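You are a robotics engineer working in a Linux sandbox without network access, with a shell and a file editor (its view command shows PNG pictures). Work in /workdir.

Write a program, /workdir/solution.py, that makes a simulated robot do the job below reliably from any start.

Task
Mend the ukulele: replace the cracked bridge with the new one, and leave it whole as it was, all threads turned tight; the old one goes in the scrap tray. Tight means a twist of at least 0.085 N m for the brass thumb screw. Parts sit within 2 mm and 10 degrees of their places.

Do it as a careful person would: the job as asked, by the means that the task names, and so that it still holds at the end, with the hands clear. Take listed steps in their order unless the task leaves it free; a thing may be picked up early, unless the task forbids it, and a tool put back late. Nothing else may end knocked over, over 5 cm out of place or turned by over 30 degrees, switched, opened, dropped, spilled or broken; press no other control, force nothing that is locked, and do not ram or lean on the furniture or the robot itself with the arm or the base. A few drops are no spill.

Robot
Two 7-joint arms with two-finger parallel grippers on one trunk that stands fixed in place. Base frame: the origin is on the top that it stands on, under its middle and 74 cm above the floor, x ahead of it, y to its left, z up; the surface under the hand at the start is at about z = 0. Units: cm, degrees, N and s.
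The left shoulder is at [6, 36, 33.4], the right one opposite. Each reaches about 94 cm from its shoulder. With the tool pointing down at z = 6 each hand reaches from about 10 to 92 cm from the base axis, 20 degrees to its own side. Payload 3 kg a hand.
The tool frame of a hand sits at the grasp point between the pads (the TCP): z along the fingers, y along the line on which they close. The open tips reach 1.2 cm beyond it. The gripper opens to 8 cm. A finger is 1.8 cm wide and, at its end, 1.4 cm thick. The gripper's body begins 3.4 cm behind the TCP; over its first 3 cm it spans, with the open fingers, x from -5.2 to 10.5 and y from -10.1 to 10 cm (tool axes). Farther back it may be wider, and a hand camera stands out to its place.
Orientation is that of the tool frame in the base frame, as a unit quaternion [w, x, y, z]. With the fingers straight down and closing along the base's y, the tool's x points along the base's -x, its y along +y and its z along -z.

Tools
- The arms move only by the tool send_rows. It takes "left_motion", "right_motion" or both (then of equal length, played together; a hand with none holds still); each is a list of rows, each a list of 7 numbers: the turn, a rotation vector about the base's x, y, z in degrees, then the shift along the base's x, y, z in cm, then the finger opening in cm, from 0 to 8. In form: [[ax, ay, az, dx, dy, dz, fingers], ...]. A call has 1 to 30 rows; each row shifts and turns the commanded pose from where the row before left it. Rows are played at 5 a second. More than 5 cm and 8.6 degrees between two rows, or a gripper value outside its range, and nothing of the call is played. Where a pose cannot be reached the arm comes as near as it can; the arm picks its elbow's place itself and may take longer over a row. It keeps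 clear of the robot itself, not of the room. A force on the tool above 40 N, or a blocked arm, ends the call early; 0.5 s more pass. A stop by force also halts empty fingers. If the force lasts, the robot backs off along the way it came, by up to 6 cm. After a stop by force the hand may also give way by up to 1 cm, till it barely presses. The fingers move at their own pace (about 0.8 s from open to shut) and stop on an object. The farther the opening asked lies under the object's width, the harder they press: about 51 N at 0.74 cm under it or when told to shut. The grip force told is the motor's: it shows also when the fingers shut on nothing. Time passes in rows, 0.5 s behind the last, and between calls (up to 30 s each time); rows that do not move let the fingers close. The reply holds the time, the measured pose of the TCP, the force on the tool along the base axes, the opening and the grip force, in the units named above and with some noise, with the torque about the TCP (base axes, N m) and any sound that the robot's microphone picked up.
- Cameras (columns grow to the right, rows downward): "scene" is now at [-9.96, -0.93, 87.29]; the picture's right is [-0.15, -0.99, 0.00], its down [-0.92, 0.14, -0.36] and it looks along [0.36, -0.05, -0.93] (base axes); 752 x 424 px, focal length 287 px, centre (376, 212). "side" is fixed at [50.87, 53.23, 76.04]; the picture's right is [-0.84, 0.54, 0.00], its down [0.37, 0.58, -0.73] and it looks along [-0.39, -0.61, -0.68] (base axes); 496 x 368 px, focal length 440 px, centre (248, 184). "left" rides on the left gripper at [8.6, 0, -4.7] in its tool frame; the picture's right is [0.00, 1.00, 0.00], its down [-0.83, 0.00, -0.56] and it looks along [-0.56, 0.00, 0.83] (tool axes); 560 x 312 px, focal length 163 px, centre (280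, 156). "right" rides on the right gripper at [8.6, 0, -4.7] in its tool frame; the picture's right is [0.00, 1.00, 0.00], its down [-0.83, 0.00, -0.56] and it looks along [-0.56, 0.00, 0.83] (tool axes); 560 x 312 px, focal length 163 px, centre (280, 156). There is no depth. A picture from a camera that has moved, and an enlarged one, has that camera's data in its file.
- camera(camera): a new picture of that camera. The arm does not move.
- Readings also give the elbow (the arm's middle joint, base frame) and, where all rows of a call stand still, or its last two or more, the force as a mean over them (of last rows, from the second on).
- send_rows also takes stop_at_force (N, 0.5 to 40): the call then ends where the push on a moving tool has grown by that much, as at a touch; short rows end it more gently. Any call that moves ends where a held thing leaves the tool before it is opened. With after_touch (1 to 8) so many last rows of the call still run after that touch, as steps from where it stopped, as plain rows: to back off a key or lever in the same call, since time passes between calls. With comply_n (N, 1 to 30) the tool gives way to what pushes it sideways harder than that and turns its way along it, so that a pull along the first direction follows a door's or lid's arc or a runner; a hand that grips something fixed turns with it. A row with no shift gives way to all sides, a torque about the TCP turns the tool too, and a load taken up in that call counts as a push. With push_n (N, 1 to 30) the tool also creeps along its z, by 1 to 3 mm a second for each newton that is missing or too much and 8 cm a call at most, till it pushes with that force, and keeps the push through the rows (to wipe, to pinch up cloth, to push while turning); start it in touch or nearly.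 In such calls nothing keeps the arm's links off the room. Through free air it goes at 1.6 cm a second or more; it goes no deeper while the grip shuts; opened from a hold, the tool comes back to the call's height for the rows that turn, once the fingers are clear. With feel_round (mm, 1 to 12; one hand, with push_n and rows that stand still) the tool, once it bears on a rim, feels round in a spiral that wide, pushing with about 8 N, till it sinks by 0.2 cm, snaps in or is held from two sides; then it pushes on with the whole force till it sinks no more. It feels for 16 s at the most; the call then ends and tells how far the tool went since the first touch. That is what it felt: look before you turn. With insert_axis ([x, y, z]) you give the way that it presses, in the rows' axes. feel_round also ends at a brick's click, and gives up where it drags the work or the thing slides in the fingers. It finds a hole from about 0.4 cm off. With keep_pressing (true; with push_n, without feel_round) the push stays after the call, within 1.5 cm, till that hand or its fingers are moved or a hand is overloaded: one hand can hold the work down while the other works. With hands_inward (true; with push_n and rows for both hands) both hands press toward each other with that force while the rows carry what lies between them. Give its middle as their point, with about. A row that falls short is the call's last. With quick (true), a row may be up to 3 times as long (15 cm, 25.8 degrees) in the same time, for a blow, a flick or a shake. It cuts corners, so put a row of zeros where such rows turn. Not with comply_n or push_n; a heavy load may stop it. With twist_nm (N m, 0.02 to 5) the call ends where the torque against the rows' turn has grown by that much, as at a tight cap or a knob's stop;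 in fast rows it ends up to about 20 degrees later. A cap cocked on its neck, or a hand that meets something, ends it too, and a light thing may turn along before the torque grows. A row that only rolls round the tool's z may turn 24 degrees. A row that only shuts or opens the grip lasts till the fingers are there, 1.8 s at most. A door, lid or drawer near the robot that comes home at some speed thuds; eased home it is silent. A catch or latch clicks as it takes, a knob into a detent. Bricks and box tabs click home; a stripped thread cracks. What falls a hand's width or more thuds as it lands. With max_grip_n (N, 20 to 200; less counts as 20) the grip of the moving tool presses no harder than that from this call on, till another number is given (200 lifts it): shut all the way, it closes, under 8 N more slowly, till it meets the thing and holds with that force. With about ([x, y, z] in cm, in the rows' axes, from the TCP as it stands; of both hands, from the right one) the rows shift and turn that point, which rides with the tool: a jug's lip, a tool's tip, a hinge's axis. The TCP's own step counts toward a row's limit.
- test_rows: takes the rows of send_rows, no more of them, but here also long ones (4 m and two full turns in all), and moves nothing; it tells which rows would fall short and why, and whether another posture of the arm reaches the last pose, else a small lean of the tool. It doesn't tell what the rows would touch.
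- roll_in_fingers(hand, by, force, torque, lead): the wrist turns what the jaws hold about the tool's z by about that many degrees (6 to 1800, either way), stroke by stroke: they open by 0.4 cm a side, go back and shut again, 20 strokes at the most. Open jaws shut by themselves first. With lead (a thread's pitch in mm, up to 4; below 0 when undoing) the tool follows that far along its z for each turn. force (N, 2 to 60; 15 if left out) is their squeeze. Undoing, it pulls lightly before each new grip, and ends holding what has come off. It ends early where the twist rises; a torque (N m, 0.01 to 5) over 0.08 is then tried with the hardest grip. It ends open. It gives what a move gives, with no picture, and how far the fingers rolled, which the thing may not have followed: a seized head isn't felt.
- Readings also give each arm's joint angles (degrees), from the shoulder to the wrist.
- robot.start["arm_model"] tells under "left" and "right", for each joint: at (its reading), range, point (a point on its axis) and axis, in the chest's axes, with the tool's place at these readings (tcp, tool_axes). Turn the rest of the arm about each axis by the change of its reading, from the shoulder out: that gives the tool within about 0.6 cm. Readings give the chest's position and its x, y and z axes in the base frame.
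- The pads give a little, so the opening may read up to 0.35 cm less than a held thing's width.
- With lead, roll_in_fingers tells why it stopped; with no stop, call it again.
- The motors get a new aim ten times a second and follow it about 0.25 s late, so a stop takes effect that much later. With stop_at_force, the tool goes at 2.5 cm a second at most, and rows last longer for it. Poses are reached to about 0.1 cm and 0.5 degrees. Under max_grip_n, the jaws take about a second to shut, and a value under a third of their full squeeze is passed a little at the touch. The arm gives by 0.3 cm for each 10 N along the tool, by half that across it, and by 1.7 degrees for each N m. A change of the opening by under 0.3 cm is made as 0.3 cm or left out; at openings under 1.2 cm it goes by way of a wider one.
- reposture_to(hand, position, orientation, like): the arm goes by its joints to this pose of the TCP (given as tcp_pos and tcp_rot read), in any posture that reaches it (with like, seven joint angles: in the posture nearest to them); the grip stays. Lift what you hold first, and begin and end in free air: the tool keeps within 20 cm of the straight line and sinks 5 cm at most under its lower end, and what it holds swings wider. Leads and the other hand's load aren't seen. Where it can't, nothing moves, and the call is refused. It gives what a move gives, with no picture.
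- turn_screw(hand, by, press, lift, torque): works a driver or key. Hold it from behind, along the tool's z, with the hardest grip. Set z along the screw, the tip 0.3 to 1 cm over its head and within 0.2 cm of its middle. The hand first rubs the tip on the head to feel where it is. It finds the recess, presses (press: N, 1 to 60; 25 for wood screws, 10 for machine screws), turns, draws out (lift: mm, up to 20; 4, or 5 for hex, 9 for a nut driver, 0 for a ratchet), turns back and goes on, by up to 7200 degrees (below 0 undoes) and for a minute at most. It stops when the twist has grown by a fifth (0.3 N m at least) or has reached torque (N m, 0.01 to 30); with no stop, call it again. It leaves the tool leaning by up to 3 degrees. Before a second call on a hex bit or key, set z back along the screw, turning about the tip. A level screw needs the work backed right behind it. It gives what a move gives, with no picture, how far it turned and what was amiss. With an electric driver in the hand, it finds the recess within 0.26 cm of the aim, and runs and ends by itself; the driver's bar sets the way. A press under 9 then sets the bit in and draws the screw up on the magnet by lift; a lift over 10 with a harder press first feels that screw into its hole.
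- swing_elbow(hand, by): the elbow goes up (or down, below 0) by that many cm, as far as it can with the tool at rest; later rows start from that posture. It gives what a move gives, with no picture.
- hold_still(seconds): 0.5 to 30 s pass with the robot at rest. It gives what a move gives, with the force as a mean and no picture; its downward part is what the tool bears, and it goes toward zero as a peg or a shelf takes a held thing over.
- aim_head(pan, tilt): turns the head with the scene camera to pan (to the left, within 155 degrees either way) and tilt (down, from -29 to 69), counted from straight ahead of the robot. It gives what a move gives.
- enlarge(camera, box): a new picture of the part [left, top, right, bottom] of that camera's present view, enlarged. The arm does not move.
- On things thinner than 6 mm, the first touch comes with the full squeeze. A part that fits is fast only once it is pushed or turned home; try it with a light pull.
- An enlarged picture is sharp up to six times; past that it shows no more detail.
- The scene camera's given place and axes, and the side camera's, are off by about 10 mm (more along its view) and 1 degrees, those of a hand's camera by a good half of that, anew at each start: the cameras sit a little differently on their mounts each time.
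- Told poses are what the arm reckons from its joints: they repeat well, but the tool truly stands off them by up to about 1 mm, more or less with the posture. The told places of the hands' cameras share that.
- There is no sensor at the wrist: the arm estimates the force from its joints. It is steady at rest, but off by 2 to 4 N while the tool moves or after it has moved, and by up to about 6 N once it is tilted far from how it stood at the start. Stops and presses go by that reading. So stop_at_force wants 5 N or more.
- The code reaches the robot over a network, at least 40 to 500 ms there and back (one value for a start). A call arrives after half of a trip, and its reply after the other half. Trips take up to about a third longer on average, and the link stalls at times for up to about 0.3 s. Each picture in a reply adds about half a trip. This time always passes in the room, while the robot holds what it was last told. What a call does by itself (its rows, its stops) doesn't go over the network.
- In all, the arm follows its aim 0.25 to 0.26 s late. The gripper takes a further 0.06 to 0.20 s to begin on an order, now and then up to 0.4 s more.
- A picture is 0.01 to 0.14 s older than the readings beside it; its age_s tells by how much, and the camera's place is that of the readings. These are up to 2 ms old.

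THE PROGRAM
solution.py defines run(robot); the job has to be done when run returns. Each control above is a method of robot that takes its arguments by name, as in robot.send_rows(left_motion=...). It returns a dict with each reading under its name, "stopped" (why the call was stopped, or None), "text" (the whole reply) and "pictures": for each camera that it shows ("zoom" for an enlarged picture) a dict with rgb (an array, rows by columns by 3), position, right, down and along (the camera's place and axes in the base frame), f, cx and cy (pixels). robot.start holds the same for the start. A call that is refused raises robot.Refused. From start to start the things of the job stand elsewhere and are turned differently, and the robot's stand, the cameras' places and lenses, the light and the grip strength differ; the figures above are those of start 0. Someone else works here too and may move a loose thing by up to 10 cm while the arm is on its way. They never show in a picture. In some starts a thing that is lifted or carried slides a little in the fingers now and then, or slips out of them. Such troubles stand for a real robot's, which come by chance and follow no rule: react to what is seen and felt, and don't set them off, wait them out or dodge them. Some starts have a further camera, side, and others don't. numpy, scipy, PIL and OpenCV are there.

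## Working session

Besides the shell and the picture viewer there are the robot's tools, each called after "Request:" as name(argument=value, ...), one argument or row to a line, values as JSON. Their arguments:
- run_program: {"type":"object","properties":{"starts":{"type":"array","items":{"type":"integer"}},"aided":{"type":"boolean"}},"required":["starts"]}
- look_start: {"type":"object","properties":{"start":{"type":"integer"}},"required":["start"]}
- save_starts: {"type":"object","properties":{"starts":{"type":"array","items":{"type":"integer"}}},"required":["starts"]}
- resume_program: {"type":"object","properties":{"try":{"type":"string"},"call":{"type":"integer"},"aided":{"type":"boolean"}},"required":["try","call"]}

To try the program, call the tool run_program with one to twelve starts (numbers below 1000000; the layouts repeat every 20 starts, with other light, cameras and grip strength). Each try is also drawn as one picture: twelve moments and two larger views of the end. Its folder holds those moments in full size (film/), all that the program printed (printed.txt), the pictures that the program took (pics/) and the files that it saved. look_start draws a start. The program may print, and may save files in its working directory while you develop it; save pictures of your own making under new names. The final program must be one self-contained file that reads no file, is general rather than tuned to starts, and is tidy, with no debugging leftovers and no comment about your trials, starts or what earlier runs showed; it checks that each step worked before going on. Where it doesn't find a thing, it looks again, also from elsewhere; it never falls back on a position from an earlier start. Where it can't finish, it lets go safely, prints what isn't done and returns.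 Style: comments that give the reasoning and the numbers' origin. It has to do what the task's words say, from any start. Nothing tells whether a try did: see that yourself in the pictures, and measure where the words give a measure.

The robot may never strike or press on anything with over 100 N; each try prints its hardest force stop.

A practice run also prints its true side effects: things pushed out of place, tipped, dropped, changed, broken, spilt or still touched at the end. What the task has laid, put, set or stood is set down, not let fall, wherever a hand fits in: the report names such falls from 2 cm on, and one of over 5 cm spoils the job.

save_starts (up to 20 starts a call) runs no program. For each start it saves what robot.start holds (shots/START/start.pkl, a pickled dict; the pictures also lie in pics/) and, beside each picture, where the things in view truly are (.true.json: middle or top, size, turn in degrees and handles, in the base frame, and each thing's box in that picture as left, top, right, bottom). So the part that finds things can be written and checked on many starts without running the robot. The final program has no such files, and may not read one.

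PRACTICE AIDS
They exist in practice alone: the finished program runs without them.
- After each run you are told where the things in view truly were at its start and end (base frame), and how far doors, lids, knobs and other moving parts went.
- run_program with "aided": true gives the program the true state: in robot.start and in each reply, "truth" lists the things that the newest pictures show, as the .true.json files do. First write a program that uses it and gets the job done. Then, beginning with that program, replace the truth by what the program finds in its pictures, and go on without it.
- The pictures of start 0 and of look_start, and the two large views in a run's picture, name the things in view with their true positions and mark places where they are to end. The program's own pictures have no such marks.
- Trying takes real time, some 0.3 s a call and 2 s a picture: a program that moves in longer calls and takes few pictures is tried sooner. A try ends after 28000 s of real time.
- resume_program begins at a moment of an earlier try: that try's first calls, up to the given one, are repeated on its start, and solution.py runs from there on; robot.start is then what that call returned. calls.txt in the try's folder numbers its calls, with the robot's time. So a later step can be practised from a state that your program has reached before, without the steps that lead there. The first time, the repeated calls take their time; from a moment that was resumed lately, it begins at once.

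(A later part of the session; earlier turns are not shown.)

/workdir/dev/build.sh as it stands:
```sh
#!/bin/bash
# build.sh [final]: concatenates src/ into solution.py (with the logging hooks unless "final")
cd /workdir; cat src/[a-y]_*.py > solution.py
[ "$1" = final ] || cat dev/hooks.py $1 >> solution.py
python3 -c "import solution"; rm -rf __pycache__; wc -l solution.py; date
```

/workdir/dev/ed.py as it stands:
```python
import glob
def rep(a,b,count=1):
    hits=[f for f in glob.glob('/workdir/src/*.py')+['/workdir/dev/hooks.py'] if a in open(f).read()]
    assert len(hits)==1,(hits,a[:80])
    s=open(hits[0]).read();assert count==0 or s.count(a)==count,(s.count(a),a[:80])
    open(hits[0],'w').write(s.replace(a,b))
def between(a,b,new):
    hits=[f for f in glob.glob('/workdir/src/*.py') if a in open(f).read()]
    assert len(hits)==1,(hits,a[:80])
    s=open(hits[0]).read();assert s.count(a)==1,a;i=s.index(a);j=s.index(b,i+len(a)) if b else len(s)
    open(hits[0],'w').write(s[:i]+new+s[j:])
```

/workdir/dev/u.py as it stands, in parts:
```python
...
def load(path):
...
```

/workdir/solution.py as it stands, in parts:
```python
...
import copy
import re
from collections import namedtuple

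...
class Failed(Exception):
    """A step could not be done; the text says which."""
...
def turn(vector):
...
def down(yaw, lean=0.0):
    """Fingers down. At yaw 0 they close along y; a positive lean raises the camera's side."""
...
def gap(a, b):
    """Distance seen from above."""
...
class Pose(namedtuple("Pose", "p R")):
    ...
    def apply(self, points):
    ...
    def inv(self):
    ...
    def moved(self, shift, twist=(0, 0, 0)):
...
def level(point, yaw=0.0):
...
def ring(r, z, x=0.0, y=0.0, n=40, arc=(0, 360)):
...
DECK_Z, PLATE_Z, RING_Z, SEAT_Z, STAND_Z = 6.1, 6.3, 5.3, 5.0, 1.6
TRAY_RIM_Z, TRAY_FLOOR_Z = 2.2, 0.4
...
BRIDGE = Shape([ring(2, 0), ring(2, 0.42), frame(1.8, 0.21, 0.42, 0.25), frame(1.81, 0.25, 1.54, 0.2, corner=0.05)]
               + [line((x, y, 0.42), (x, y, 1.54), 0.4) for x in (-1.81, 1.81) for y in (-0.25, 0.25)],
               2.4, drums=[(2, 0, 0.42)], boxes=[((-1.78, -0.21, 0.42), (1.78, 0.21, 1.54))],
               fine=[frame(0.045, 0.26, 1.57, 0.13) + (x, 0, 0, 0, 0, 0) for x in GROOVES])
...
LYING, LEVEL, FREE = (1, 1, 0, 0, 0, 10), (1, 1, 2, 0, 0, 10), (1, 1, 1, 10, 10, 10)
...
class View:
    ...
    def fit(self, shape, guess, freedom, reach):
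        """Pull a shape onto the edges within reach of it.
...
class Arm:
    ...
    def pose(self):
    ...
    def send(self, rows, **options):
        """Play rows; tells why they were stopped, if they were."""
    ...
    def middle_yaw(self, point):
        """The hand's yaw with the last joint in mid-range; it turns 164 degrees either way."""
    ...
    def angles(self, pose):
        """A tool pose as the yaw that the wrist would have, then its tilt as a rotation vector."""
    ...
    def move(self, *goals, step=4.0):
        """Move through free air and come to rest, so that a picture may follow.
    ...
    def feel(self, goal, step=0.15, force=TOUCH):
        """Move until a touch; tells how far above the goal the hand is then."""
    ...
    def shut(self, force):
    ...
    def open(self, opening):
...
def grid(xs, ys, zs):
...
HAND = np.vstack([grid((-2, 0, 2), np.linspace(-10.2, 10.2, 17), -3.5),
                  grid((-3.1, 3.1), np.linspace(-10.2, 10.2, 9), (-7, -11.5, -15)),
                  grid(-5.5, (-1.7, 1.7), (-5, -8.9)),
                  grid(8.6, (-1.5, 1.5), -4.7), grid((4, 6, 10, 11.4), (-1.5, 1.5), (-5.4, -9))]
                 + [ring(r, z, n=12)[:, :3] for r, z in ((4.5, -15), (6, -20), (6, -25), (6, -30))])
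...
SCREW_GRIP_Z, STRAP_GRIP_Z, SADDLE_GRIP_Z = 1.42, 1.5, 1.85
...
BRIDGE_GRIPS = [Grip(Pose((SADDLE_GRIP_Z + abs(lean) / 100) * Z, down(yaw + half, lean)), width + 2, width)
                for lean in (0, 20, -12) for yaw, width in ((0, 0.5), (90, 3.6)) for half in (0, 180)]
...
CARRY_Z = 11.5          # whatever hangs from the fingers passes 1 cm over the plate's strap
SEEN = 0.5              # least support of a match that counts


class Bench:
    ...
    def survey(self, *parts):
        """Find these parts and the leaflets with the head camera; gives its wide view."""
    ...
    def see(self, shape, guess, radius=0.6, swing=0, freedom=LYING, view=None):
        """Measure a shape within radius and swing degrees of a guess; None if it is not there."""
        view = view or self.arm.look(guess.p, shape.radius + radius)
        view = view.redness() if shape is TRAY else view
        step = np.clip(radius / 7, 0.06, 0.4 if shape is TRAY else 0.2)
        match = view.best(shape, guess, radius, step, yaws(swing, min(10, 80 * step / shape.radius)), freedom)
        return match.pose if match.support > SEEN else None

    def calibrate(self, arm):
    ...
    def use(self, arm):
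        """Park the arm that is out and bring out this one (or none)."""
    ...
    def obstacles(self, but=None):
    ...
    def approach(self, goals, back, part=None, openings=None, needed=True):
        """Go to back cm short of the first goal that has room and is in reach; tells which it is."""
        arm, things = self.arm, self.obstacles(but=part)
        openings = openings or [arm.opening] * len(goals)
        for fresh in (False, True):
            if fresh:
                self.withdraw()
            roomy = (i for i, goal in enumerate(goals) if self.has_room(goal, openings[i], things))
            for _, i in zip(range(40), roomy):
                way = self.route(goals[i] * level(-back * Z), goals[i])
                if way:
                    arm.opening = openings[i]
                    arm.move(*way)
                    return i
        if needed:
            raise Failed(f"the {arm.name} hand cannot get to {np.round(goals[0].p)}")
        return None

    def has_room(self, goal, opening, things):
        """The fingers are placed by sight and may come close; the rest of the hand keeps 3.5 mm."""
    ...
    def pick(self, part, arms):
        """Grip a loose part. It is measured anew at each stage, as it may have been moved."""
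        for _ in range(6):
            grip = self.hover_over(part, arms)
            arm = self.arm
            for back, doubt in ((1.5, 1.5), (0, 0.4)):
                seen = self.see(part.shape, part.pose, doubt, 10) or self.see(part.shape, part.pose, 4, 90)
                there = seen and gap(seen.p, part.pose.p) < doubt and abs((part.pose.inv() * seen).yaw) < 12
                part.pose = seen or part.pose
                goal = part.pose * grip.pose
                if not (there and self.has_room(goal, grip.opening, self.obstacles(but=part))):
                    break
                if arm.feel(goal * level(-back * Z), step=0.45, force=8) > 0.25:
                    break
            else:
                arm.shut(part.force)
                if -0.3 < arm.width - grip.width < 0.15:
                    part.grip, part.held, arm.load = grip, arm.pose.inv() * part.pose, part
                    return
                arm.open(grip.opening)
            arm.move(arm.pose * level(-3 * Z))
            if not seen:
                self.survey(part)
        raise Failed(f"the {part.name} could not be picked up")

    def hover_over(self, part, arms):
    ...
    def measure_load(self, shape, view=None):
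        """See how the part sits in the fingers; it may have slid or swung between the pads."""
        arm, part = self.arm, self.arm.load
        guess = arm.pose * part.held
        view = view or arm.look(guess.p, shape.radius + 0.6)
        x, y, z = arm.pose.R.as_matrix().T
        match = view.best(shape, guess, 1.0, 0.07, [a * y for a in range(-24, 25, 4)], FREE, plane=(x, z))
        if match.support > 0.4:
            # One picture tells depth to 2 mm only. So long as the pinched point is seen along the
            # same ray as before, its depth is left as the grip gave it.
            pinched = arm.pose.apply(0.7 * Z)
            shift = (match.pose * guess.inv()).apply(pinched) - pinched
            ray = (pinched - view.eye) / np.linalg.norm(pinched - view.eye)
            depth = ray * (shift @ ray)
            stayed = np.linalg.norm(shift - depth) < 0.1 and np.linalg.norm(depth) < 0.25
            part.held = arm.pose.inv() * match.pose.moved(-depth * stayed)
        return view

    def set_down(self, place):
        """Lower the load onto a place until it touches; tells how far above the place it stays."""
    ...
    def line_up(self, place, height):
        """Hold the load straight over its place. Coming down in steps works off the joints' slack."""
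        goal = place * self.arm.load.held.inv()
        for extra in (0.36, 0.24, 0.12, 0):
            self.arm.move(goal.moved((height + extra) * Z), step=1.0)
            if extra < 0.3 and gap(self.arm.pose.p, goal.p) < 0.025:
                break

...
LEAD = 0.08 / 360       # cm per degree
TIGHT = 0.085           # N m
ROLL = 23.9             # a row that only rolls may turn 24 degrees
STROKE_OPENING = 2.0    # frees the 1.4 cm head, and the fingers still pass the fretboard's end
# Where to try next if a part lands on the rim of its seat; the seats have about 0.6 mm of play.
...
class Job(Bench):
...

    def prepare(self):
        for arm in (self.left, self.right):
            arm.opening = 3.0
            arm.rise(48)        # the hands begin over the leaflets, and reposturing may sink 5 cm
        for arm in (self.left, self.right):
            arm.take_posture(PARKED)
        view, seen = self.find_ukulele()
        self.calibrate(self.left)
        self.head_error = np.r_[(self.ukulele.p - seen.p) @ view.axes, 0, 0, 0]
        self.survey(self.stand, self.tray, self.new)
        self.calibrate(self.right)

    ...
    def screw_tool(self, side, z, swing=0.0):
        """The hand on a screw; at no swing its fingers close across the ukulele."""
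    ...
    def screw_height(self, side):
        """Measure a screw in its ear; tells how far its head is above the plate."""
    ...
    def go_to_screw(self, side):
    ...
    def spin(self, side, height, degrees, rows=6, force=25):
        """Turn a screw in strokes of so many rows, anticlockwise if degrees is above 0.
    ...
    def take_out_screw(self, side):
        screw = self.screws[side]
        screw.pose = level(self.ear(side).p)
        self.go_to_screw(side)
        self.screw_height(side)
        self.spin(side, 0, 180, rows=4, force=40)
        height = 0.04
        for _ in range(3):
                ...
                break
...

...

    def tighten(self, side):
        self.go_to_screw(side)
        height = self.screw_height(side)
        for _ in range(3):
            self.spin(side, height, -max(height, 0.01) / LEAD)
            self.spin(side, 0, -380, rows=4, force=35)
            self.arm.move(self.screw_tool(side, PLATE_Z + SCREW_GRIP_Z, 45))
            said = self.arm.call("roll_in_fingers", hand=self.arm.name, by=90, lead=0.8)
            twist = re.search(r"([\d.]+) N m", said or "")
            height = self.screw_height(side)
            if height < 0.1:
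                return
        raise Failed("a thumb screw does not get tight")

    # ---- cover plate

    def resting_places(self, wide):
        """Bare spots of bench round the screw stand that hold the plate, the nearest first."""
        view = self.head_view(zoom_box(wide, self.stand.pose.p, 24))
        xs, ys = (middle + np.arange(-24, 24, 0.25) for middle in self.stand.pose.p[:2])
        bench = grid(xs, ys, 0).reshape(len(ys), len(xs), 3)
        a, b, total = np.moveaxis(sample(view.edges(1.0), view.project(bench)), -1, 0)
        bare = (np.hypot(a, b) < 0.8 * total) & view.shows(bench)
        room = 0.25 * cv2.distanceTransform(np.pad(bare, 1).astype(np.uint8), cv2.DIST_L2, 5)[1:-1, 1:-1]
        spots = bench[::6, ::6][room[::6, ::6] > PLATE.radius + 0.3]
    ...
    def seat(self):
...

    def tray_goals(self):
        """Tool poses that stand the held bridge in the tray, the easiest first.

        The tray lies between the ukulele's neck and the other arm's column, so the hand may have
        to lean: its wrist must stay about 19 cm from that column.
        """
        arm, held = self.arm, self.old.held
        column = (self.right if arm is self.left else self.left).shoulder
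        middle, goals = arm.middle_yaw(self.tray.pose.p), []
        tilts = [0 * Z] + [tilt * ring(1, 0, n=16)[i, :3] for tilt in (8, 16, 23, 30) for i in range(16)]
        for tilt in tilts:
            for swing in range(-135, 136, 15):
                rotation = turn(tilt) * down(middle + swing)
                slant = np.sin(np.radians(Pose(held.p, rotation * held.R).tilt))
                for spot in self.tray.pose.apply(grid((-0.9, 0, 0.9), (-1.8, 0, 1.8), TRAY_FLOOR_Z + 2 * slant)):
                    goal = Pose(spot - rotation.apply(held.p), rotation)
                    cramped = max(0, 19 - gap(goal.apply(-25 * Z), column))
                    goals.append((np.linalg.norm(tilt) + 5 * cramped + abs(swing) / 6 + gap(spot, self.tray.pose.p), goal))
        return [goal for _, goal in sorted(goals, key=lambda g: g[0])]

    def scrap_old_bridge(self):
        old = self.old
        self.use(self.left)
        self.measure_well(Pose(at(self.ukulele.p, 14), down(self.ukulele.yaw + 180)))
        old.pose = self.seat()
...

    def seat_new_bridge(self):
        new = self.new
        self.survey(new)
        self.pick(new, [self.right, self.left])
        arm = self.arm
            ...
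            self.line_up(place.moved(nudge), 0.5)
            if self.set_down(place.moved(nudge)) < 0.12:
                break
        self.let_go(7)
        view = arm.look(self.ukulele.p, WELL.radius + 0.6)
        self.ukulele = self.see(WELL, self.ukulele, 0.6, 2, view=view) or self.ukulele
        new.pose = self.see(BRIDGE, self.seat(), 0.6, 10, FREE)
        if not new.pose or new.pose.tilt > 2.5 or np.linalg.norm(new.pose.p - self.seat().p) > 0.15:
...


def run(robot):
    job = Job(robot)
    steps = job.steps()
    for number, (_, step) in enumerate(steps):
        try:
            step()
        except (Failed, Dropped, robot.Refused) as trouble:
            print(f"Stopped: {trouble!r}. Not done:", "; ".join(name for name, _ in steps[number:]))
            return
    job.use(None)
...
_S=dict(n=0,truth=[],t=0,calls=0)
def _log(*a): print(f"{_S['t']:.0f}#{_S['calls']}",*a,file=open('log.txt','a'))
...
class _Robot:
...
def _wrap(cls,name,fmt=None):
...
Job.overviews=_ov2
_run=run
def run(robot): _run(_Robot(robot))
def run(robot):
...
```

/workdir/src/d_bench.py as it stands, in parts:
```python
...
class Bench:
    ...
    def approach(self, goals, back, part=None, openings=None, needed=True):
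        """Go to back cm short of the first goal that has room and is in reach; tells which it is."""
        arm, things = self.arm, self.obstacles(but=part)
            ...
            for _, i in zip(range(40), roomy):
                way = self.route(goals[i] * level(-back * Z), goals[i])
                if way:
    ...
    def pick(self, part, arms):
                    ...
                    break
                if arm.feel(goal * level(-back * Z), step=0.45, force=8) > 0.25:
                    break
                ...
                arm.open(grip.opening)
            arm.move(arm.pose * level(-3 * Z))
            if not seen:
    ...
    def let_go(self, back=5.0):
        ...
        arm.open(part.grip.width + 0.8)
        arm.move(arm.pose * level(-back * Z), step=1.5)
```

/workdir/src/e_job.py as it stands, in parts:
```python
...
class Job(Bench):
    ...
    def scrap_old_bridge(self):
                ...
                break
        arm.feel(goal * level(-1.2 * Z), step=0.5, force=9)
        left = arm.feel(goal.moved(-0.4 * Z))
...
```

Request:
run_program(
  starts=[23,20,31],
  aided=true,
)

```text
start 23: the program ran to its end; ended at 492 s after 302 calls; force stops 0; side effects: none; picture: runs/016_start23/film.png
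truly, at the start (base frame, cm): new bridge middle [27.7, 20.9, 0.8], turned 159.0 degrees; cover plate middle [22.0, 3.0, 6.6], turned -90.0 degrees; brass thumb screw middle [22.0, 10.3, 6.2], turned -90.0 degrees; brass thumb screw middle [22.0, -4.3, 6.2], turned -90.0 degrees; cracked bridge middle [22.0, 3.0, 5.8], turned -90.0 degrees; scrap tray top [14.0, -20.5, 0.4], turned 90.0 degrees; resonator leaflet middle [46.0, 6.8, 13.3], turned -95.0 degrees; pickup leaflet middle [52.8, 55.0, 13.3], turned -90.0 degrees; black screw coil middle [32.5, 44.0, 0.6], turned -90.0 degrees; open nickel cover middle [33.0, 55.0, 0.9], turned -90.0 degrees
truly, at the end (base frame, cm): new bridge middle [27.7, 20.9, 0.8], turned 159.0 degrees; cover plate middle [22.0, 3.0, 6.6], turned -90.0 degrees; brass thumb screw middle [22.0, 10.3, 6.2], turned -134.0 degrees; brass thumb screw middle [21.9, -4.3, 6.2], turned -90.0 degrees; cracked bridge middle [22.0, 3.0, 5.8], turned -90.0 degrees; scrap tray top [14.0, -20.5, 0.4], turned 90.0 degrees; resonator ukulele middle [21.9, -12.7, 3.9], turned -90.0 degrees; resonator leaflet middle [46.0, 6.8, 13.3], turned -95.0 degrees; scrap tray middle [14.0, -20.5, 1.1], turned -90.0 degrees; black screw coil middle [32.5, 44.0, 0.6], turned -90.0 degrees

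start 20: the program ran to its end; ended at 456 s after 302 calls; force stops 1, the hardest at 40 N; side effects: none; picture: runs/016_start20/film.png
truly, at the start (base frame, cm): new bridge middle [32.1, 17.3, 0.8], turned -45.0 degrees; cover plate middle [22.0, -2.0, 6.6], turned -90.0 degrees; brass thumb screw middle [22.0, 5.3, 6.2], turned -90.0 degrees; brass thumb screw middle [22.0, -9.3, 6.2], turned -90.0 degrees; cracked bridge middle [22.0, -2.0, 5.8], turned -90.0 degrees; scrap tray top [14.0, -25.5, 0.4], turned 90.0 degrees; resonator leaflet middle [50.5, -17.6, 13.3], turned -95.0 degrees; pickup leaflet middle [52.9, 50.0, 13.3], turned -90.0 degrees; duster middle [43.9, -64.2, 2.5], its own corners [[45.2, -54.6, 0.1], [40.9, -63.3, 0.1], [43.8, -70.8, 0.1], [42.8, -60.4, 4.2]], 16% lying open; black screw coil middle [32.5, 39.0, 0.6], turned -90.0 degrees; polish bottle middle [27.5, -53.5, 4.1], turned -90.0 degrees
truly, at the end (base frame, cm): new bridge middle [32.1, 17.3, 0.8], turned -45.0 degrees; cover plate middle [22.0, -2.0, 6.6], turned -91.0 degrees; brass thumb screw middle [22.1, 5.3, 6.2], turned -135.0 degrees; brass thumb screw middle [21.9, -9.3, 6.2], turned -91.0 degrees; cracked bridge middle [22.0, -2.0, 5.8], turned -91.0 degrees; scrap tray top [14.0, -25.5, 0.4], turned 90.0 degrees; resonator ukulele middle [21.9, -17.7, 3.9], turned -91.0 degrees; scrap tray middle [14.0, -25.5, 1.1], turned -90.0 degrees; resonator leaflet middle [50.5, -17.6, 13.3], turned -95.0 degrees; black screw coil middle [32.5, 39.0, 0.6], turned -90.0 degrees

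start 31: the program ran to its end; ended at 422 s after 302 calls; force stops 0; side effects: none; picture: runs/016_start31/film.png
truly, at the start (base frame, cm): new bridge middle [42.0, 17.2, 0.8], turned 131.0 degrees; cover plate middle [27.0, 3.0, 6.6], turned -90.0 degrees; brass thumb screw middle [27.0, 10.3, 6.2], turned -90.0 degrees; brass thumb screw middle [27.0, -4.3, 6.2], turned -90.0 degrees; scrap tray top [19.0, -20.5, 0.4], turned 90.0 degrees; resonator leaflet middle [48.3, -10.5, 13.3], turned -92.0 degrees; pickup leaflet middle [57.9, 55.0, 13.3], turned -90.0 degrees; resonator ukulele middle [27.0, -12.7, 3.9], turned -90.0 degrees; black screw coil middle [37.5, 44.0, 0.6], turned -90.0 degrees
truly, at the end (base frame, cm): new bridge middle [42.0, 17.2, 0.8], turned 131.0 degrees; cover plate middle [26.9, 3.0, 6.6], turned -90.0 degrees; brass thumb screw middle [26.9, 10.3, 6.2], turned -134.0 degrees; brass thumb screw middle [26.9, -4.3, 6.2], turned -90.0 degrees; scrap tray top [19.0, -20.5, 0.4], turned 90.0 degrees; resonator ukulele middle [26.9, -12.7, 3.9], turned -90.0 degrees; resonator leaflet middle [48.3, -10.5, 13.3], turned -92.0 degrees; scrap tray middle [19.0, -20.5, 1.1], turned -90.0 degrees; black screw coil middle [37.5, 44.0, 0.6], turned -90.0 degrees
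```

```bash
cd /workdir; for r in runs/016*; do echo $r; cat $r/log.txt | cut -c1-330; done
```

```text
runs/016_start20
steps grip 0 0.2 -0.001 0.064 [-0.01, 0.1, 0.02, 0.01, 0.0, 0.01, 0.02, 0.09, 0.06, 0.07, 0.09, 0.01, 0.05, -0.04, -0.05, -0.03, -0.06, -0.01, 0.09, 0.15, 0.02, -0.05, -0.04, -0.13, -0.04, 0.02, -0.06, -0.07, -0.07, -0.06] [(-90.0, 6.2)]
steps grip 20 18.3 0.069 0.081 [0.19, 0.13, 0.19, 0.14, 0.14, 0.17, 0.17, 0.21, 0.18, 0.12, 0.09, -0.08, -0.1, -0.02, 0.03, 0.05, 0.09, 0.13, 0.12, 0.04, 0.03, 0.0, 0.02, 0.02, 0.05, -0.01, 0.06, -0.01, 0.09, 0.2] [(-104.0, 6.2)]
steps grip 200 49.8 0.038 0.114 [0.11, 0.15, 0.16, 0.08, 0.03, 0.12, 0.11, 0.08, -0.03, -0.07, -0.05, 0.07, 0.16, 0.29, 0.2, 0.13, 0.01, 0.08, -0.18, 0.01, 0.13, 0.06, -0.12, -0.17, -0.1, -0.06, -0.01, 0.0, 0.11, 0.18] [(-128.0, 6.2)]
steps grip 0 0.2 -0.047 0.079 [-0.03, 0.0, -0.05, -0.05, 0.04, -0.04, -0.1, 0.01, -0.14, -0.05, -0.08, -0.11, -0.1, -0.18, -0.13, -0.16, -0.15, -0.11, -0.08, -0.03, 0.12, -0.02, 0.06, 0.09, 0.06, 0.01, 0.01, -0.02, -0.02, -0.09] [(-128.0, 6.2)]
stopped in row 3 (right hand): the torque grew by the amount asked; the commanded pose is now the measured one
twist 0 0.06 [(True, 5), (False, 80), (True, 8)]
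twist 0 0.1 [(True, 54), (False, 80), (False, 80)]
twist 0 0.14 [(False, 81), (True, 8), (False, 80)]
twist 0 0.18 [(True, 21), (False, 80), (False, 80)]
twist 0 0.24 [(False, 80), (False, 80), (False, 80)]
twist 0 0.32 [(False, 80), (False, 80), (False, 80)]
stopped in row 2 (right hand): the torque grew by the amount asked; the commanded pose is now the measured one
twist 200 0.06 [(True, 0), (True, 0), (True, 0)]
twist 200 0.1 [(True, 0), (True, 1), (True, 0)]
twist 200 0.14 [(True, 0), (True, 1), (True, 0)]
twist 200 0.18 [(True, 1), (True, 1), (True, 0)]
twist 200 0.24 [(False, 80), (True, 6), (True, 1)]
twist 200 0.32 [(False, 80), (False, 80), (True, 36)]
[(-135.0, 6.2)]
None 386.7 None ['fingers rolled: 90.0', 'strokes: 2'] [22.09  5.33  7.57] [60.  0. -0. -0.] [(-135.0, 6.2)]
0.09 402.4 the twist at the wrist rose to the torque asked for ['fingers rolled: 2.0', 'strokes: 2'] [21.97  5.29  7.71] [147.   0.  -0.   0.] [(-135.0, 6.2)]
0.09 413.3 None ['fingers rolled: 90.0', 'strokes: 2'] [22.09  5.3   7.62] [60. -0.  0. -0.] [(-135.0, 6.2)]
0.12 434.2 None ['fingers rolled: 90.0', 'strokes: 3'] [22.02  5.25  7.59] [57.  0.  0. -0.] [(-135.0, 6.2)]
[(7.95, 3.0), (7.95, 7.3), (7.95, 9.6), (7.95, 12.8), (7.95, 16.9), (7.94, 18.8), (7.94, 22.0), (7.91, 23.6), (7.85, 26.6), (7.85, 27.1), (7.84, 29.6), (7.82, 32.0), (7.81, 35.2)]
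, 50.0)
runs/016_start23
steps grip 0 0.2 0.036 0.037 [0.19, 0.03, 0.07, 0.09, 0.03, 0.03, 0.03, 0.01, 0.06, 0.03, 0.05, -0.01, 0.04, -0.04, 0.04, 0.06, 0.08, 0.05, 0.02, 0.02, 0.01, 0.14, 0.05, -0.01, 0.1, 0.08, 0.04, 0.01, 0.0, 0.02] [(-90.0, 6.2)]
steps grip 20 19.3 0.026 0.064 [-0.01, -0.08, 0.1, 0.04, 0.12, 0.13, 0.18, 0.03, 0.09, 0.08, 0.01, -0.06, 0.07, 0.05, 0.09, 0.0, 0.02, -0.06, 0.01, 0.03, -0.04, 0.08, -0.02, -0.06, 0.06, -0.03, -0.03, -0.02, -0.05, -0.01] [(-108.0, 6.2)]
steps grip 200 40.9 0.131 0.075 [-0.07, 0.06, 0.05, 0.24, 0.21, 0.16, 0.04, 0.08, 0.1, -0.04, 0.01, 0.12, 0.24, 0.24, 0.09, 0.21, 0.14, 0.23, 0.18, 0.21, 0.19, 0.1, 0.13, 0.12, 0.2, 0.02, 0.06, 0.07, 0.13, 0.17] [(-127.0, 6.2)]
steps grip 0 0.0 0.032 0.058 [-0.01, 0.1, 0.03, 0.01, -0.03, 0.01, 0.03, 0.01, -0.03, 0.03, 0.03, 0.03, 0.1, 0.03, 0.09, 0.04, 0.09, 0.01, 0.0, -0.04, -0.14, 0.09, 0.05, -0.03, 0.01, 0.06, 0.1, 0.09, 0.04, 0.15] [(-127.0, 6.2)]
twist 0 0.06 [(False, 80), (True, 6), (True, 6)]
twist 0 0.1 [(False, 80), (True, 69), (True, 45)]
twist 0 0.14 [(False, 80), (True, 8), (True, 17)]
twist 0 0.18 [(False, 80), (False, 80), (False, 80)]
twist 0 0.24 [(False, 80), (False, 80), (False, 80)]
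twist 0 0.32 [(False, 80), (False, 80), (False, 80)]
stopped in row 2 (right hand): the torque grew by the amount asked; the commanded pose is now the measured one
twist 200 0.06 [(True, 0), (True, 0), (True, 1)]
twist 200 0.1 [(True, 0), (True, 0), (True, 1)]
twist 200 0.14 [(True, 5), (True, 0), (True, 28)]
twist 200 0.18 [(True, 1), (True, 26), (True, 0)]
twist 200 0.24 [(False, 80), (True, 30), (True, 1)]
twist 200 0.32 [(True, 30), (False, 80), (False, 80)]
[(-134.0, 6.2)]
None 418.6 None ['fingers rolled: 90.0', 'strokes: 2'] [22.07 10.31  7.66] [60.  0. -0. -0.] [(-134.0, 6.2)]
0.09 434.7 the twist at the wrist rose to the torque asked for ['fingers rolled: 2.0', 'strokes: 2'] [21.89 10.31  7.67] [148.   0.  -0.   0.] [(-134.0, 6.2)]
0.09 448.7 the twist at the wrist rose to the torque asked for ['fingers rolled: 2.0', 'strokes: 2'] [21.97 10.27  7.63] [147.   0.   0.   0.] [(-134.0, 6.2)]
0.12 468.2 None ['fingers rolled: 90.0', 'strokes: 3'] [21.99 10.23  7.6 ] [87. -0.  0. -0.] [(-134.0, 6.2)]
[(7.93, 3.7), (7.93, 7.5), (7.93, 10.4), (7.93, 12.8), (7.93, 15.3), (7.93, 18.0), (7.92, 20.1), (7.92, 23.3), (7.87, 24.2), (7.86, 26.0), (7.85, 28.5), (7.83, 30.3), (7.82, 33.0), (7.8, 35.6)]
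runs/016_start31
steps grip 0 0.1 -0.052 0.087 [0.09, -0.11, 0.08, 0.01, -0.01, 0.04, 0.01, -0.19, -0.06, -0.12, -0.03, -0.04, -0.12, 0.07, -0.01, -0.14, -0.06, -0.04, -0.01, -0.03, 0.22, -0.05, -0.07, -0.23, -0.03, -0.1, -0.05, -0.11, -0.16, -0.02] [(-90.0, 6.2)]
steps grip 20 19.2 -0.063 0.073 [-0.02, 0.08, -0.13, -0.07, -0.05, -0.15, -0.11, -0.01, 0.03, -0.02, -0.18, -0.13, -0.08, -0.14, -0.07, -0.09, 0.02, 0.03, 0.01, -0.13, -0.06, -0.11, 0.03, 0.04, -0.12, -0.01, 0.05, -0.15, -0.19, -0.06] [(-104.0, 6.2)]
steps grip 200 50.0 0.075 0.109 [-0.11, 0.02, 0.13, 0.1, 0.13, 0.05, 0.23, 0.06, 0.18, 0.18, 0.0, -0.04, 0.2, 0.18, 0.12, -0.08, 0.19, 0.11, -0.15, 0.03, -0.01, 0.09, 0.16, 0.01, 0.17, -0.13, -0.09, 0.02, 0.22, 0.11] [(-127.0, 6.2)]
steps grip 0 0.0 -0.067 0.085 [-0.05, -0.11, -0.06, -0.17, -0.14, -0.17, -0.06, -0.05, -0.18, -0.01, 0.05, -0.13, 0.04, -0.05, -0.06, 0.0, -0.13, -0.18, 0.01, -0.16, -0.03, -0.06, 0.02, -0.11, -0.14, -0.12, -0.13, -0.13, 0.02, 0.17] [(-127.0, 6.2)]
twist 0 0.06 [(False, 80), (True, 2), (True, 4)]
twist 0 0.1 [(True, 9), (True, 9), (True, 3)]
twist 0 0.14 [(True, 47), (True, 66), (True, 3)]
twist 0 0.18 [(True, 17), (True, 4), (True, 44)]
twist 0 0.24 [(False, 80), (False, 80), (True, 45)]
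twist 0 0.32 [(False, 80), (False, 80), (False, 80)]
stopped in row 2 (right hand): the torque grew by the amount asked; the commanded pose is now the measured one
twist 200 0.06 [(True, 0), (True, 0), (True, 0)]
twist 200 0.1 [(True, 0), (True, 3), (True, 0)]
twist 200 0.14 [(True, 61), (True, 0), (True, 3)]
twist 200 0.18 [(False, 80), (True, 1), (True, 1)]
twist 200 0.24 [(True, 1), (True, 2), (True, 1)]
twist 200 0.32 [(True, 66), (True, 33), (True, 34)]
[(-134.0, 6.2)]
None 340.8 None ['fingers rolled: 90.0', 'strokes: 2'] [26.95 10.26  7.69] [60. -0.  0.  0.] [(-134.0, 6.2)]
0.09 356.2 the twist at the wrist rose to the torque asked for ['fingers rolled: 2.0', 'strokes: 2'] [26.93 10.28  7.7 ] [147.   0.  -0.   0.] [(-134.0, 6.2)]
0.09 380.3 the twist at the wrist rose to the torque asked for ['fingers rolled: 60.0', 'strokes: 4'] [26.93 10.25  7.64] [86.  0.  0. -0.] [(-134.0, 6.2)]
0.12 400.7 None ['fingers rolled: 90.0', 'strokes: 3'] [26.97 10.36  7.61] [61.  0.  0. -0.] [(-134.0, 6.2)]
[(7.85, 2.8), (7.85, 5.4), (7.85, 7.7), (7.85, 12.7), (7.85, 13.3), (7.85, 17.6), (7.85, 18.7), (7.85, 22.1), (7.85, 24.1), (7.85, 26.2), (7.84, 27.5), (7.84, 30.6), (7.84, 33.7), (7.84, 35.4)]
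```

```bash
cd /workdir/dev
cat > e3.py <<'E'
from ed import *
rep('import re\n','')
rep('''SEEN = 0.5              # least support of a match that counts
''','''# Least support of a match. Other things reach 0.3; merely confirming a known place takes less.
SEEN, CONFIRMED = 0.5, 0.38
''')
rep('''        return match.pose if match.support > SEEN else None
''','''        return match.pose if match.support > (SEEN if radius > 2 or swing > 45 else CONFIRMED) else None
''')
rep('''        if match.support > 0.4:
''','''        unmoved = view.fit(shape, guess, LYING, 0.15)
        if unmoved.support > max(CONFIRMED, match.support - 0.04):
            part.held = arm.pose.inv() * unmoved.pose
        elif match.support > CONFIRMED:
''')
rep('''            self.arm.move(goal.moved((height + extra) * Z), step=1.0)
''','''            self.arm.feel(goal.moved((height + extra) * Z), step=0.5, force=10)
''')
rep('zip(range(40), roomy)','zip(range(80), roomy)')
rep('''        for _ in range(6):
            grip = self.hover_over(part, arms)
''','''        if self.arm and self.arm.load is part:
            return
        for _ in range(6):
            grip = self.hover_over(part, arms)
''')
between('    def tighten(self','    # ---- cover plate','''    def tighten(self, side):
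        """Run the screw down, then turn it with the hardest grip: that slips at about 0.2 N m,
        which is well over what is asked and does the thread no harm.
        """
        arm = self.go_to_screw(side)
        height = self.screw_height(side)
        self.spin(side, height, -max(height, 0.01) / LEAD)
        self.spin(side, 0, -380, rows=4, force=HARDEST)
        tight = any(self.bears_twist(side, swing) for swing in (15, 5, -5))
        if self.screw_height(side) > 0.1 or not tight:
            raise Failed("a thumb screw does not get tight")

    def bears_twist(self, side, swing):
        """Whether the twist passes TIGHT before the screw turns; 0.04 N m more for the reading's noise."""
        arm = self.arm
        start = self.screw_tool(side, PLATE_Z + SCREW_GRIP_Z, swing)
        arm.move(start)
        arm.shut(HARDEST)
        stopped = arm.send([[0, 0, -4, 0, 0, 0, 0]] * 4, twist_nm=TIGHT + 0.04)
        turned = np.degrees((arm.pose.R * start.R.inv()).magnitude())
        arm.open(STROKE_OPENING)
        return bool(stopped) and turned < 4

'''.replace('arm = self.go_to_screw','self.go_to_screw'))
rep('''TIGHT = 0.085           # N m
''','''TIGHT = 0.085           # N m
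HARDEST = 200           # as a limit on the grip, this lifts the limit
''')
between('    def tray_goals','    def scrap_old','''    def tray_goals(self):
        """Tool poses that stand the held bridge in the tray, the easiest first.

        The tray lies between the ukulele's neck and the other arm's column, so the hand may have
        to lean. By test_rows, all of the hand must stay 11 cm from that column's axis, and the
        wrist 6 cm ahead of the mast's, which the forearm passes.
        """
        arm, held, tray = self.arm, self.old.held, self.tray.pose
        column = (self.right if arm is self.left else self.left).shoulder
        middle, goals = arm.middle_yaw(tray.p), []
        for tilt in [0 * Z] + [axis for angle in (7, 14, 20, 25, 30) for axis in ring(angle, 0, n=20)[:, :3]]:
            for swing in range(-135, 136, 15):
                rotation = turn(tilt) * down(middle + swing)
                slant = np.sin(np.radians(Pose(held.p, rotation * held.R).tilt))
                tool = Pose(-rotation.apply(held.p), rotation)
                hand, wrist = tool.apply(HAND[:-36]), tool.apply(-21 * Z)
                for spot in tray.apply(grid((-1.1, 0, 1.1), (-2, 0, 2), TRAY_FLOOR_Z + 2 * slant)):
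                    from_column = np.linalg.norm((spot + hand - column)[:, :2], axis=1).min()
                    cramped = max(0, 12.5 - from_column) + max(0, 7 - (spot + wrist)[0])
                    effort = np.linalg.norm(tilt) + 25 * cramped + abs(swing) / 8 + gap(spot, tray.p)
                    goals.append((effort, Pose(spot + tool.p, rotation)))
        return [goal for _, goal in sorted(goals, key=lambda g: g[0])]

''')
between('''        new.pose = self.see(BRIDGE, self.seat(), 0.6, 10, FREE)''','\n\ndef run','''        seen = self.see(BRIDGE, self.seat(), 0.6, 10)
        new.pose = seen or new.pose
        if not (seen and home and gap(seen.p, self.ukulele.p) < 0.15 and abs((self.ukulele.inv() * seen).yaw) < 6):
            raise Failed("the new bridge does not sit in its ring")
''')
rep('''            if self.set_down(place.moved(nudge)) < 0.12:
                break
''','''            home = self.set_down(place.moved(nudge)) < 0.12
            if home:
                break
''')
rep('''        self.survey(new)
        self.pick(new''','''        self.pick(new''')
between('def run(robot):',None,'''def run(robot):
    job = Job(robot)
    steps = job.steps()
    for number, (name, step) in enumerate(steps):
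        if not job.attempt(name, step):
            print("Not done:", "; ".join(name for name, _ in steps[number:]))
            return
    job.use(None)
''')
rep('''    def prepare(self):
''','''    def attempt(self, name, step):
        """Every step begins by looking at how things stand, so one that goes wrong is simply redone."""
        for _ in range(3):
            try:
                step()
                return True
            except (Failed, Dropped, self.robot.Refused) as trouble:
                print(f"Could not {name}: {trouble!r}")
        return False

    def prepare(self):
''')
rep('''_run=run
''','''import base64 as _b64, zlib as _zl
_RESUME=None
def _state(j):
    pk=lambda p:p and (p.p,p.R.as_quat())
    parts=[j.plate,j.new,j.old,j.stand,j.tray,j.screws[1],j.screws[-1]]
    return dict(parts=[pk(p.pose) for p in parts],uke=pk(j.ukulele),leaf=[pk(p) for p in j.leaflets],head=j.head_error,err=[j.left.camera_error,j.right.camera_error],arm=j.arm and j.arm.name,
      first=[pk(j.left.first_pose),pk(j.right.first_pose)],model=j.robot.start['arm_model'],rd={k:v for k,v in j.left.readings.items() if k not in('pictures','truth','text','arm_model')},
      pics={h:dict({k:v for k,v in j.robot.start['pictures'][h].items()},rgb=np.zeros((312,560,3),np.uint8)) for h in('left','right')})
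_att=Job.attempt
def _att2(j,name,step):
    global _RESUME
    if _RESUME:
        st=_pk.loads(_zl.decompress(_b64.b64decode(_RESUME)))
        if st['name']!=name: return True
        _RESUME=None;up=lambda x:x and Pose(np.array(x[0]),Rotation.from_quat(x[1]))
        for p,x in zip([j.plate,j.new,j.old,j.stand,j.tray,j.screws[1],j.screws[-1]],st['parts']): p.pose=up(x)
        j.ukulele=up(st['uke']);j.leaflets=[up(x) for x in st['leaf']];j.head_error=st['head'];j.arm=st['arm'] and getattr(j,st['arm'])
        for a,e,f in zip((j.left,j.right),st['err'],st['first']): a.camera_error=e;a.first_pose=up(f)
        _S['calls']=st['calls']
    _log('#### STEP',name)
    open(f"state{_S['calls']}.txt",'wb').write(_b64.b64encode(_zl.compress(_pk.dumps(dict(_state(j),name=name,calls=_S['calls'])))))
    def step2():
        try: step()
        except Exception as e:
            import traceback
            _log('XXXX',repr(e),[f.name for f in traceback.extract_tb(e.__traceback__) if f.name not in('g','f','step2','<lambda>')]);raise
    return _att(j,name,step2)
Job.attempt=_att2
_wrap(Job,'bears_twist',lambda s,a,r:r)
_run=run
''')
rep('''def run(robot): _run(_Robot(robot))''','''def run(robot):
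    r=_Robot(robot)
    if _RESUME:
        st=_pk.loads(_zl.decompress(_b64.b64decode(_RESUME)));r.start={**st['rd'],**robot.start,'pictures':st['pics'],'arm_model':st['model']}
    _run(r)''')
E
python3 e3.py; cat > resume.sh <<'E'
#!/bin/bash
# resume.sh RUNDIR CALL [extra.py]: dev build that restores the program's state saved at that call
cd /workdir; dev/build.sh $3; echo "_RESUME='$(cat runs/$1/state$2.txt)'" >> solution.py
E
chmod +x resume.sh; cat > t5.py <<'E'
from v import *
class Rb:
    start=pickle.load(open('/workdir/shots/0/start.pkl','rb'))
for c in ((22,-2),(22,3),(27,-2),(32,-2),(27,3)):
    j=Job(Rb());j.arm=j.left;j.ukulele=level((*c,6.3));j.tray.pose=level((c[0]-8,c[1]-23.5,0));j.old.held=BRIDGE_GRIPS[1].pose.inv();j.left.load=j.old
    t=time.process_time();G=j.tray_goals();t1=time.process_time();th=j.obstacles();k=0;print(c)
    for i,g in enumerate(G):
        if j.has_room(g,1.3,th):
            print('  ',i,(g*j.old.held).p-j.tray.pose.p,j.left.angles(g).round(),round(np.linalg.norm((g.apply(HAND[:-36])-j.right.shoulder)[:,:2],axis=1).min(),1),g.apply(-21*Z)[0].round(1),round(t1-t,1),round(time.process_time()-t1,1));k+=1
            if k==(12 if c==(22,-2) else 4): break
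E
python3 t5.py
```

```text
(22, -2)
   600 [-1.1  2.   1.4] [-98. -27. -14.   0.] 11.1 7.7 0.7 0.5
   655 [1.1   2.    0.884] [-128.  -10.  -10.    0.] 10.2 11.2 0.7 0.5
   706 [1.1 2.  1.4] [-143.  -21.  -21.    0.] 10.8 7.0 0.7 0.6
   740 [1.1   2.    1.245] [-143.  -18.  -18.    0.] 10.6 8.3 0.7 0.6
   763 [1.1   2.    0.884] [-143.  -10.  -10.    0.] 10.1 11.2 0.7 0.6
   766 [1.1 2.  1.4] [-83. -21. -21.  -0.] 10.9 7.0 0.7 0.6
   776 [-1.1    2.     1.245] [-98. -22. -11.   0.] 10.6 8.5 0.7 0.6
   886 [0.    2.    1.084] [-113.  -14.  -14.   -0.] 10.1 8.5 0.7 0.7
   935 [0.    2.    0.884] [-113.  -10.  -10.    0.] 9.8 10.1 0.7 0.8
   975 [0.    2.    1.084] [-143.  -14.  -14.   -0.] 10.0 8.5 0.7 0.8
   989 [0.    2.    1.084] [-83. -14. -14.  -0.] 10.1 8.5 0.7 0.8
   1006 [0.    2.    1.245] [-83. -18. -18.   0.] 10.3 7.2 0.7 0.8
(22, 3)
   372 [1.1   0.    0.884] [-127.  -10.  -10.    0.] 12.8 11.2 0.4 0.4
   395 [0.    0.    0.884] [-112.  -10.  -10.   -0.] 12.6 10.1 0.4 0.4
   406 [0.    2.    0.884] [-127.  -10.  -10.    0.] 14.2 10.1 0.4 0.4
   407 [0.    2.    0.884] [-127.   -6.  -12.    0.] 13.6 9.1 0.4 0.4
(27, -2)
   173 [1.1   2.    0.644] [-168.   -6.   -3.    0.] 12.8 18.8 0.4 0.1
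   229 [1.1   2.    0.884] [-123.  -10.  -10.    0.] 13.1 16.2 0.4 0.2
   256 [0.    2.    0.884] [-123.  -10.  -10.    0.] 12.4 15.1 0.4 0.2
   279 [0.    2.    0.644] [-153.   -5.   -5.    0.] 12.3 17.0 0.4 0.2
(32, -2)
   514 [-1.1    0.     0.644] [-149.   -6.   -3.    0.] 14.5 21.6 0.4 0.4
   660 [-1.1    2.     0.644] [-149.   -6.   -3.    0.] 15.5 21.6 0.4 0.5
   665 [-1.1    2.     0.644] [-149.   -5.   -5.    0.] 15.2 20.9 0.4 0.5
   670 [-1.1    2.     0.644] [-149.   -3.   -6.    0.] 14.8 20.4 0.4 0.5
(27, 3)
   646 [0.    0.    0.644] [-167.   -6.   -3.    0.] 13.1 17.7 0.4 0.5
   647 [0.    0.    0.644] [-167.   -5.   -5.    0.] 12.5 17.0 0.4 0.5
   775 [-1.1    2.     0.644] [-152.   -5.   -5.    0.] 15.1 15.9 0.4 0.6
   780 [-1.1    2.     0.644] [-152.   -3.   -6.    0.] 14.5 15.4 0.4 0.6
```

```bash
cd /workdir/dev; cat > e4.py <<'E'
from ed import *
between('    def tray_goals','    def scrap_old','''    def tray_goals(self):
        """Tool poses that stand the held bridge in the tray, the easiest first.

        The tray lies between the ukulele's neck and the other arm's column, so the hand may have
        to lean. By test_rows, the flange stays 16 cm from that column's axis, the body's ends 11
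        and the camera 12; the wrist stays 6 cm ahead of the mast, which the forearm has to pass.
        """
        arm, held, tray = self.arm, self.old.held, self.tray.pose
        column = (self.right if arm is self.left else self.left).shoulder
        middle, goals = arm.middle_yaw(tray.p), []
        hand = np.vstack([-12 * Z, grid((-2, 2), (-10, 10), -6), (10.5, 0, -7)])
        for tilt in [0 * Z] + [axis for angle in (7, 14, 19, 24, 30) for axis in ring(angle, 0, n=28)[:, :3]]:
            for swing in range(-130, 131, 10):
                rotation = turn(tilt) * down(middle + swing)
                slant = np.sin(np.radians(Pose(held.p, rotation * held.R).tilt))
                for spot in tray.apply(grid((-1, 0, 0.6, 1.2), (-2.1, 0, 2.1), TRAY_FLOOR_Z + 2 * slant)):
                    goal = Pose(spot - rotation.apply(held.p), rotation)
                    spare = np.linalg.norm((goal.apply(hand) - column)[:, :2], axis=1) - (16, 11, 11, 11, 11, 12)
                    cramped = max(0, 1.5 - min(*spare, goal.apply(-21 * Z)[0] - 5))
                    goals.append((np.linalg.norm(tilt) + 25 * cramped + abs(swing) / 8 + gap(spot, tray.p), goal))
        return [goal for _, goal in sorted(goals, key=lambda g: g[0])]

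''')
E
python3 e4.py; sed -i 's/round(np.linalg.norm((g.apply(HAND\[:-36\])-j.right.shoulder)\[:,:2\],axis=1).min(),1)/round(gap(g.apply(-12*Z),j.right.shoulder),1)/' t5.py; python3 t5.py
```

```text
(22, -2)
   1288 [-1.     2.1    1.213] [-98. -20. -13.   0.] 17.8 8.1 1.4 1.4
   1330 [1.2   2.1   1.213] [-138.  -17.  -17.    0.] 17.4 8.6 1.4 1.5
   1435 [-1.     2.1    1.213] [-88. -20. -13.   0.] 17.8 8.1 1.4 1.6
   1770 [0.6 2.1 1.4] [-138.  -21.  -21.    0.] 17.9 6.5 1.4 1.9
   1856 [1.2 2.1 1.4] [-138.  -21.  -21.    0.] 18.0 7.1 1.4 2.0
   1934 [1.2   2.1   1.213] [-88. -17. -17.   0.] 17.4 8.6 1.4 2.0
   1967 [0.6   2.1   1.213] [-138.  -17.  -17.    0.] 17.2 8.0 1.4 2.1
   2211 [0.  2.1 1.4] [-98. -25. -16.   0.] 19.0 7.9 1.4 2.3
   2242 [0.6 2.1 1.4] [-98. -21. -21.   0.] 17.9 6.5 1.4 2.3
   2267 [-1.   2.1  1.4] [-98. -25. -16.  -0.] 18.8 6.9 1.4 2.3
   2318 [-1.     2.1    1.051] [-98. -16. -10.  -0.] 17.1 9.0 1.4 2.3
   2388 [0.6 2.1 1.4] [-88. -21. -21.   0.] 17.9 6.5 1.4 2.4
(22, 3)
   918 [-1.     2.1    0.644] [-147.   -6.   -4.    0.] 20.0 11.5 1.7 0.9
   920 [-1.     2.1    0.644] [-147.   -5.   -5.    0.] 19.7 11.0 1.7 0.9
   922 [-1.     2.1    0.644] [-147.   -4.   -6.    0.] 19.3 10.6 1.7 0.9
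   1109 [0.    2.1   0.644] [-157.   -5.   -5.    0.] 20.0 12.0 1.7 1.1
(27, -2)
   752 [0.    2.1   0.644] [-153.   -5.   -5.   -0.] 18.2 17.0 1.6 0.6
   802 [-1.     2.1    0.644] [-153.   -5.   -5.    0.] 17.5 16.0 1.6 0.6
   900 [0.6   0.    0.644] [-173.   -7.   -2.    0.] 17.8 18.7 1.6 0.7
   931 [0.    2.1   0.644] [-163.   -6.   -4.    0.] 18.5 17.5 1.6 0.8
(32, -2)
   1530 [-1.     0.     0.644] [-149.   -6.   -4.    0.] 20.0 21.5 1.6 1.5
   2016 [-1.     0.     0.644] [-159.   -4.   -6.    0.] 19.3 20.6 1.6 1.9
   2017 [-1.     0.     0.644] [-159.   -2.   -7.    0.] 19.0 20.4 1.6 1.9
   2018 [-1.     0.     0.644] [-159.   -1.   -7.    0.] 18.7 20.2 1.6 1.9
(27, 3)
   2098 [0.    2.1   0.644] [-152.   -4.   -6.    0.] 21.8 16.6 1.4 1.7
   2243 [-1.     0.     0.644] [-162.   -6.   -4.    0.] 20.2 16.5 1.4 1.8
   2245 [-1.     0.     0.644] [-162.   -5.   -5.    0.] 19.9 16.0 1.4 1.8
   2247 [-1.     0.     0.644] [-162.   -4.   -6.    0.] 19.5 15.6 1.4 1.8
```

```bash
cd /workdir/dev; cat > e5.py <<'E'
from ed import *
rep('goals[i] * level(-back * Z)','goals[i].moved(back * Z)')
rep('Go to back cm short of the first','Go to back cm above the first')
rep('arm.feel(goal * level(-back * Z)','arm.feel(goal.moved(back * Z)')
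rep('arm.move(arm.pose * level(-3 * Z))','arm.move(arm.pose.moved(3 * Z))')
rep('arm.move(arm.pose * level(-back * Z), step=1.5)','arm.move(arm.pose.moved(back * Z), step=1.5)')
rep('arm.feel(goal * level(-1.2 * Z), step=0.5, force=9)','arm.feel(goal.moved(1.2 * Z), step=0.5, force=9)')
E
python3 e5.py; grep -n "level(-" ../src/*.py; ./build.sh
```

```text
1317 solution.py
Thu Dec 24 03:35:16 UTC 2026
```

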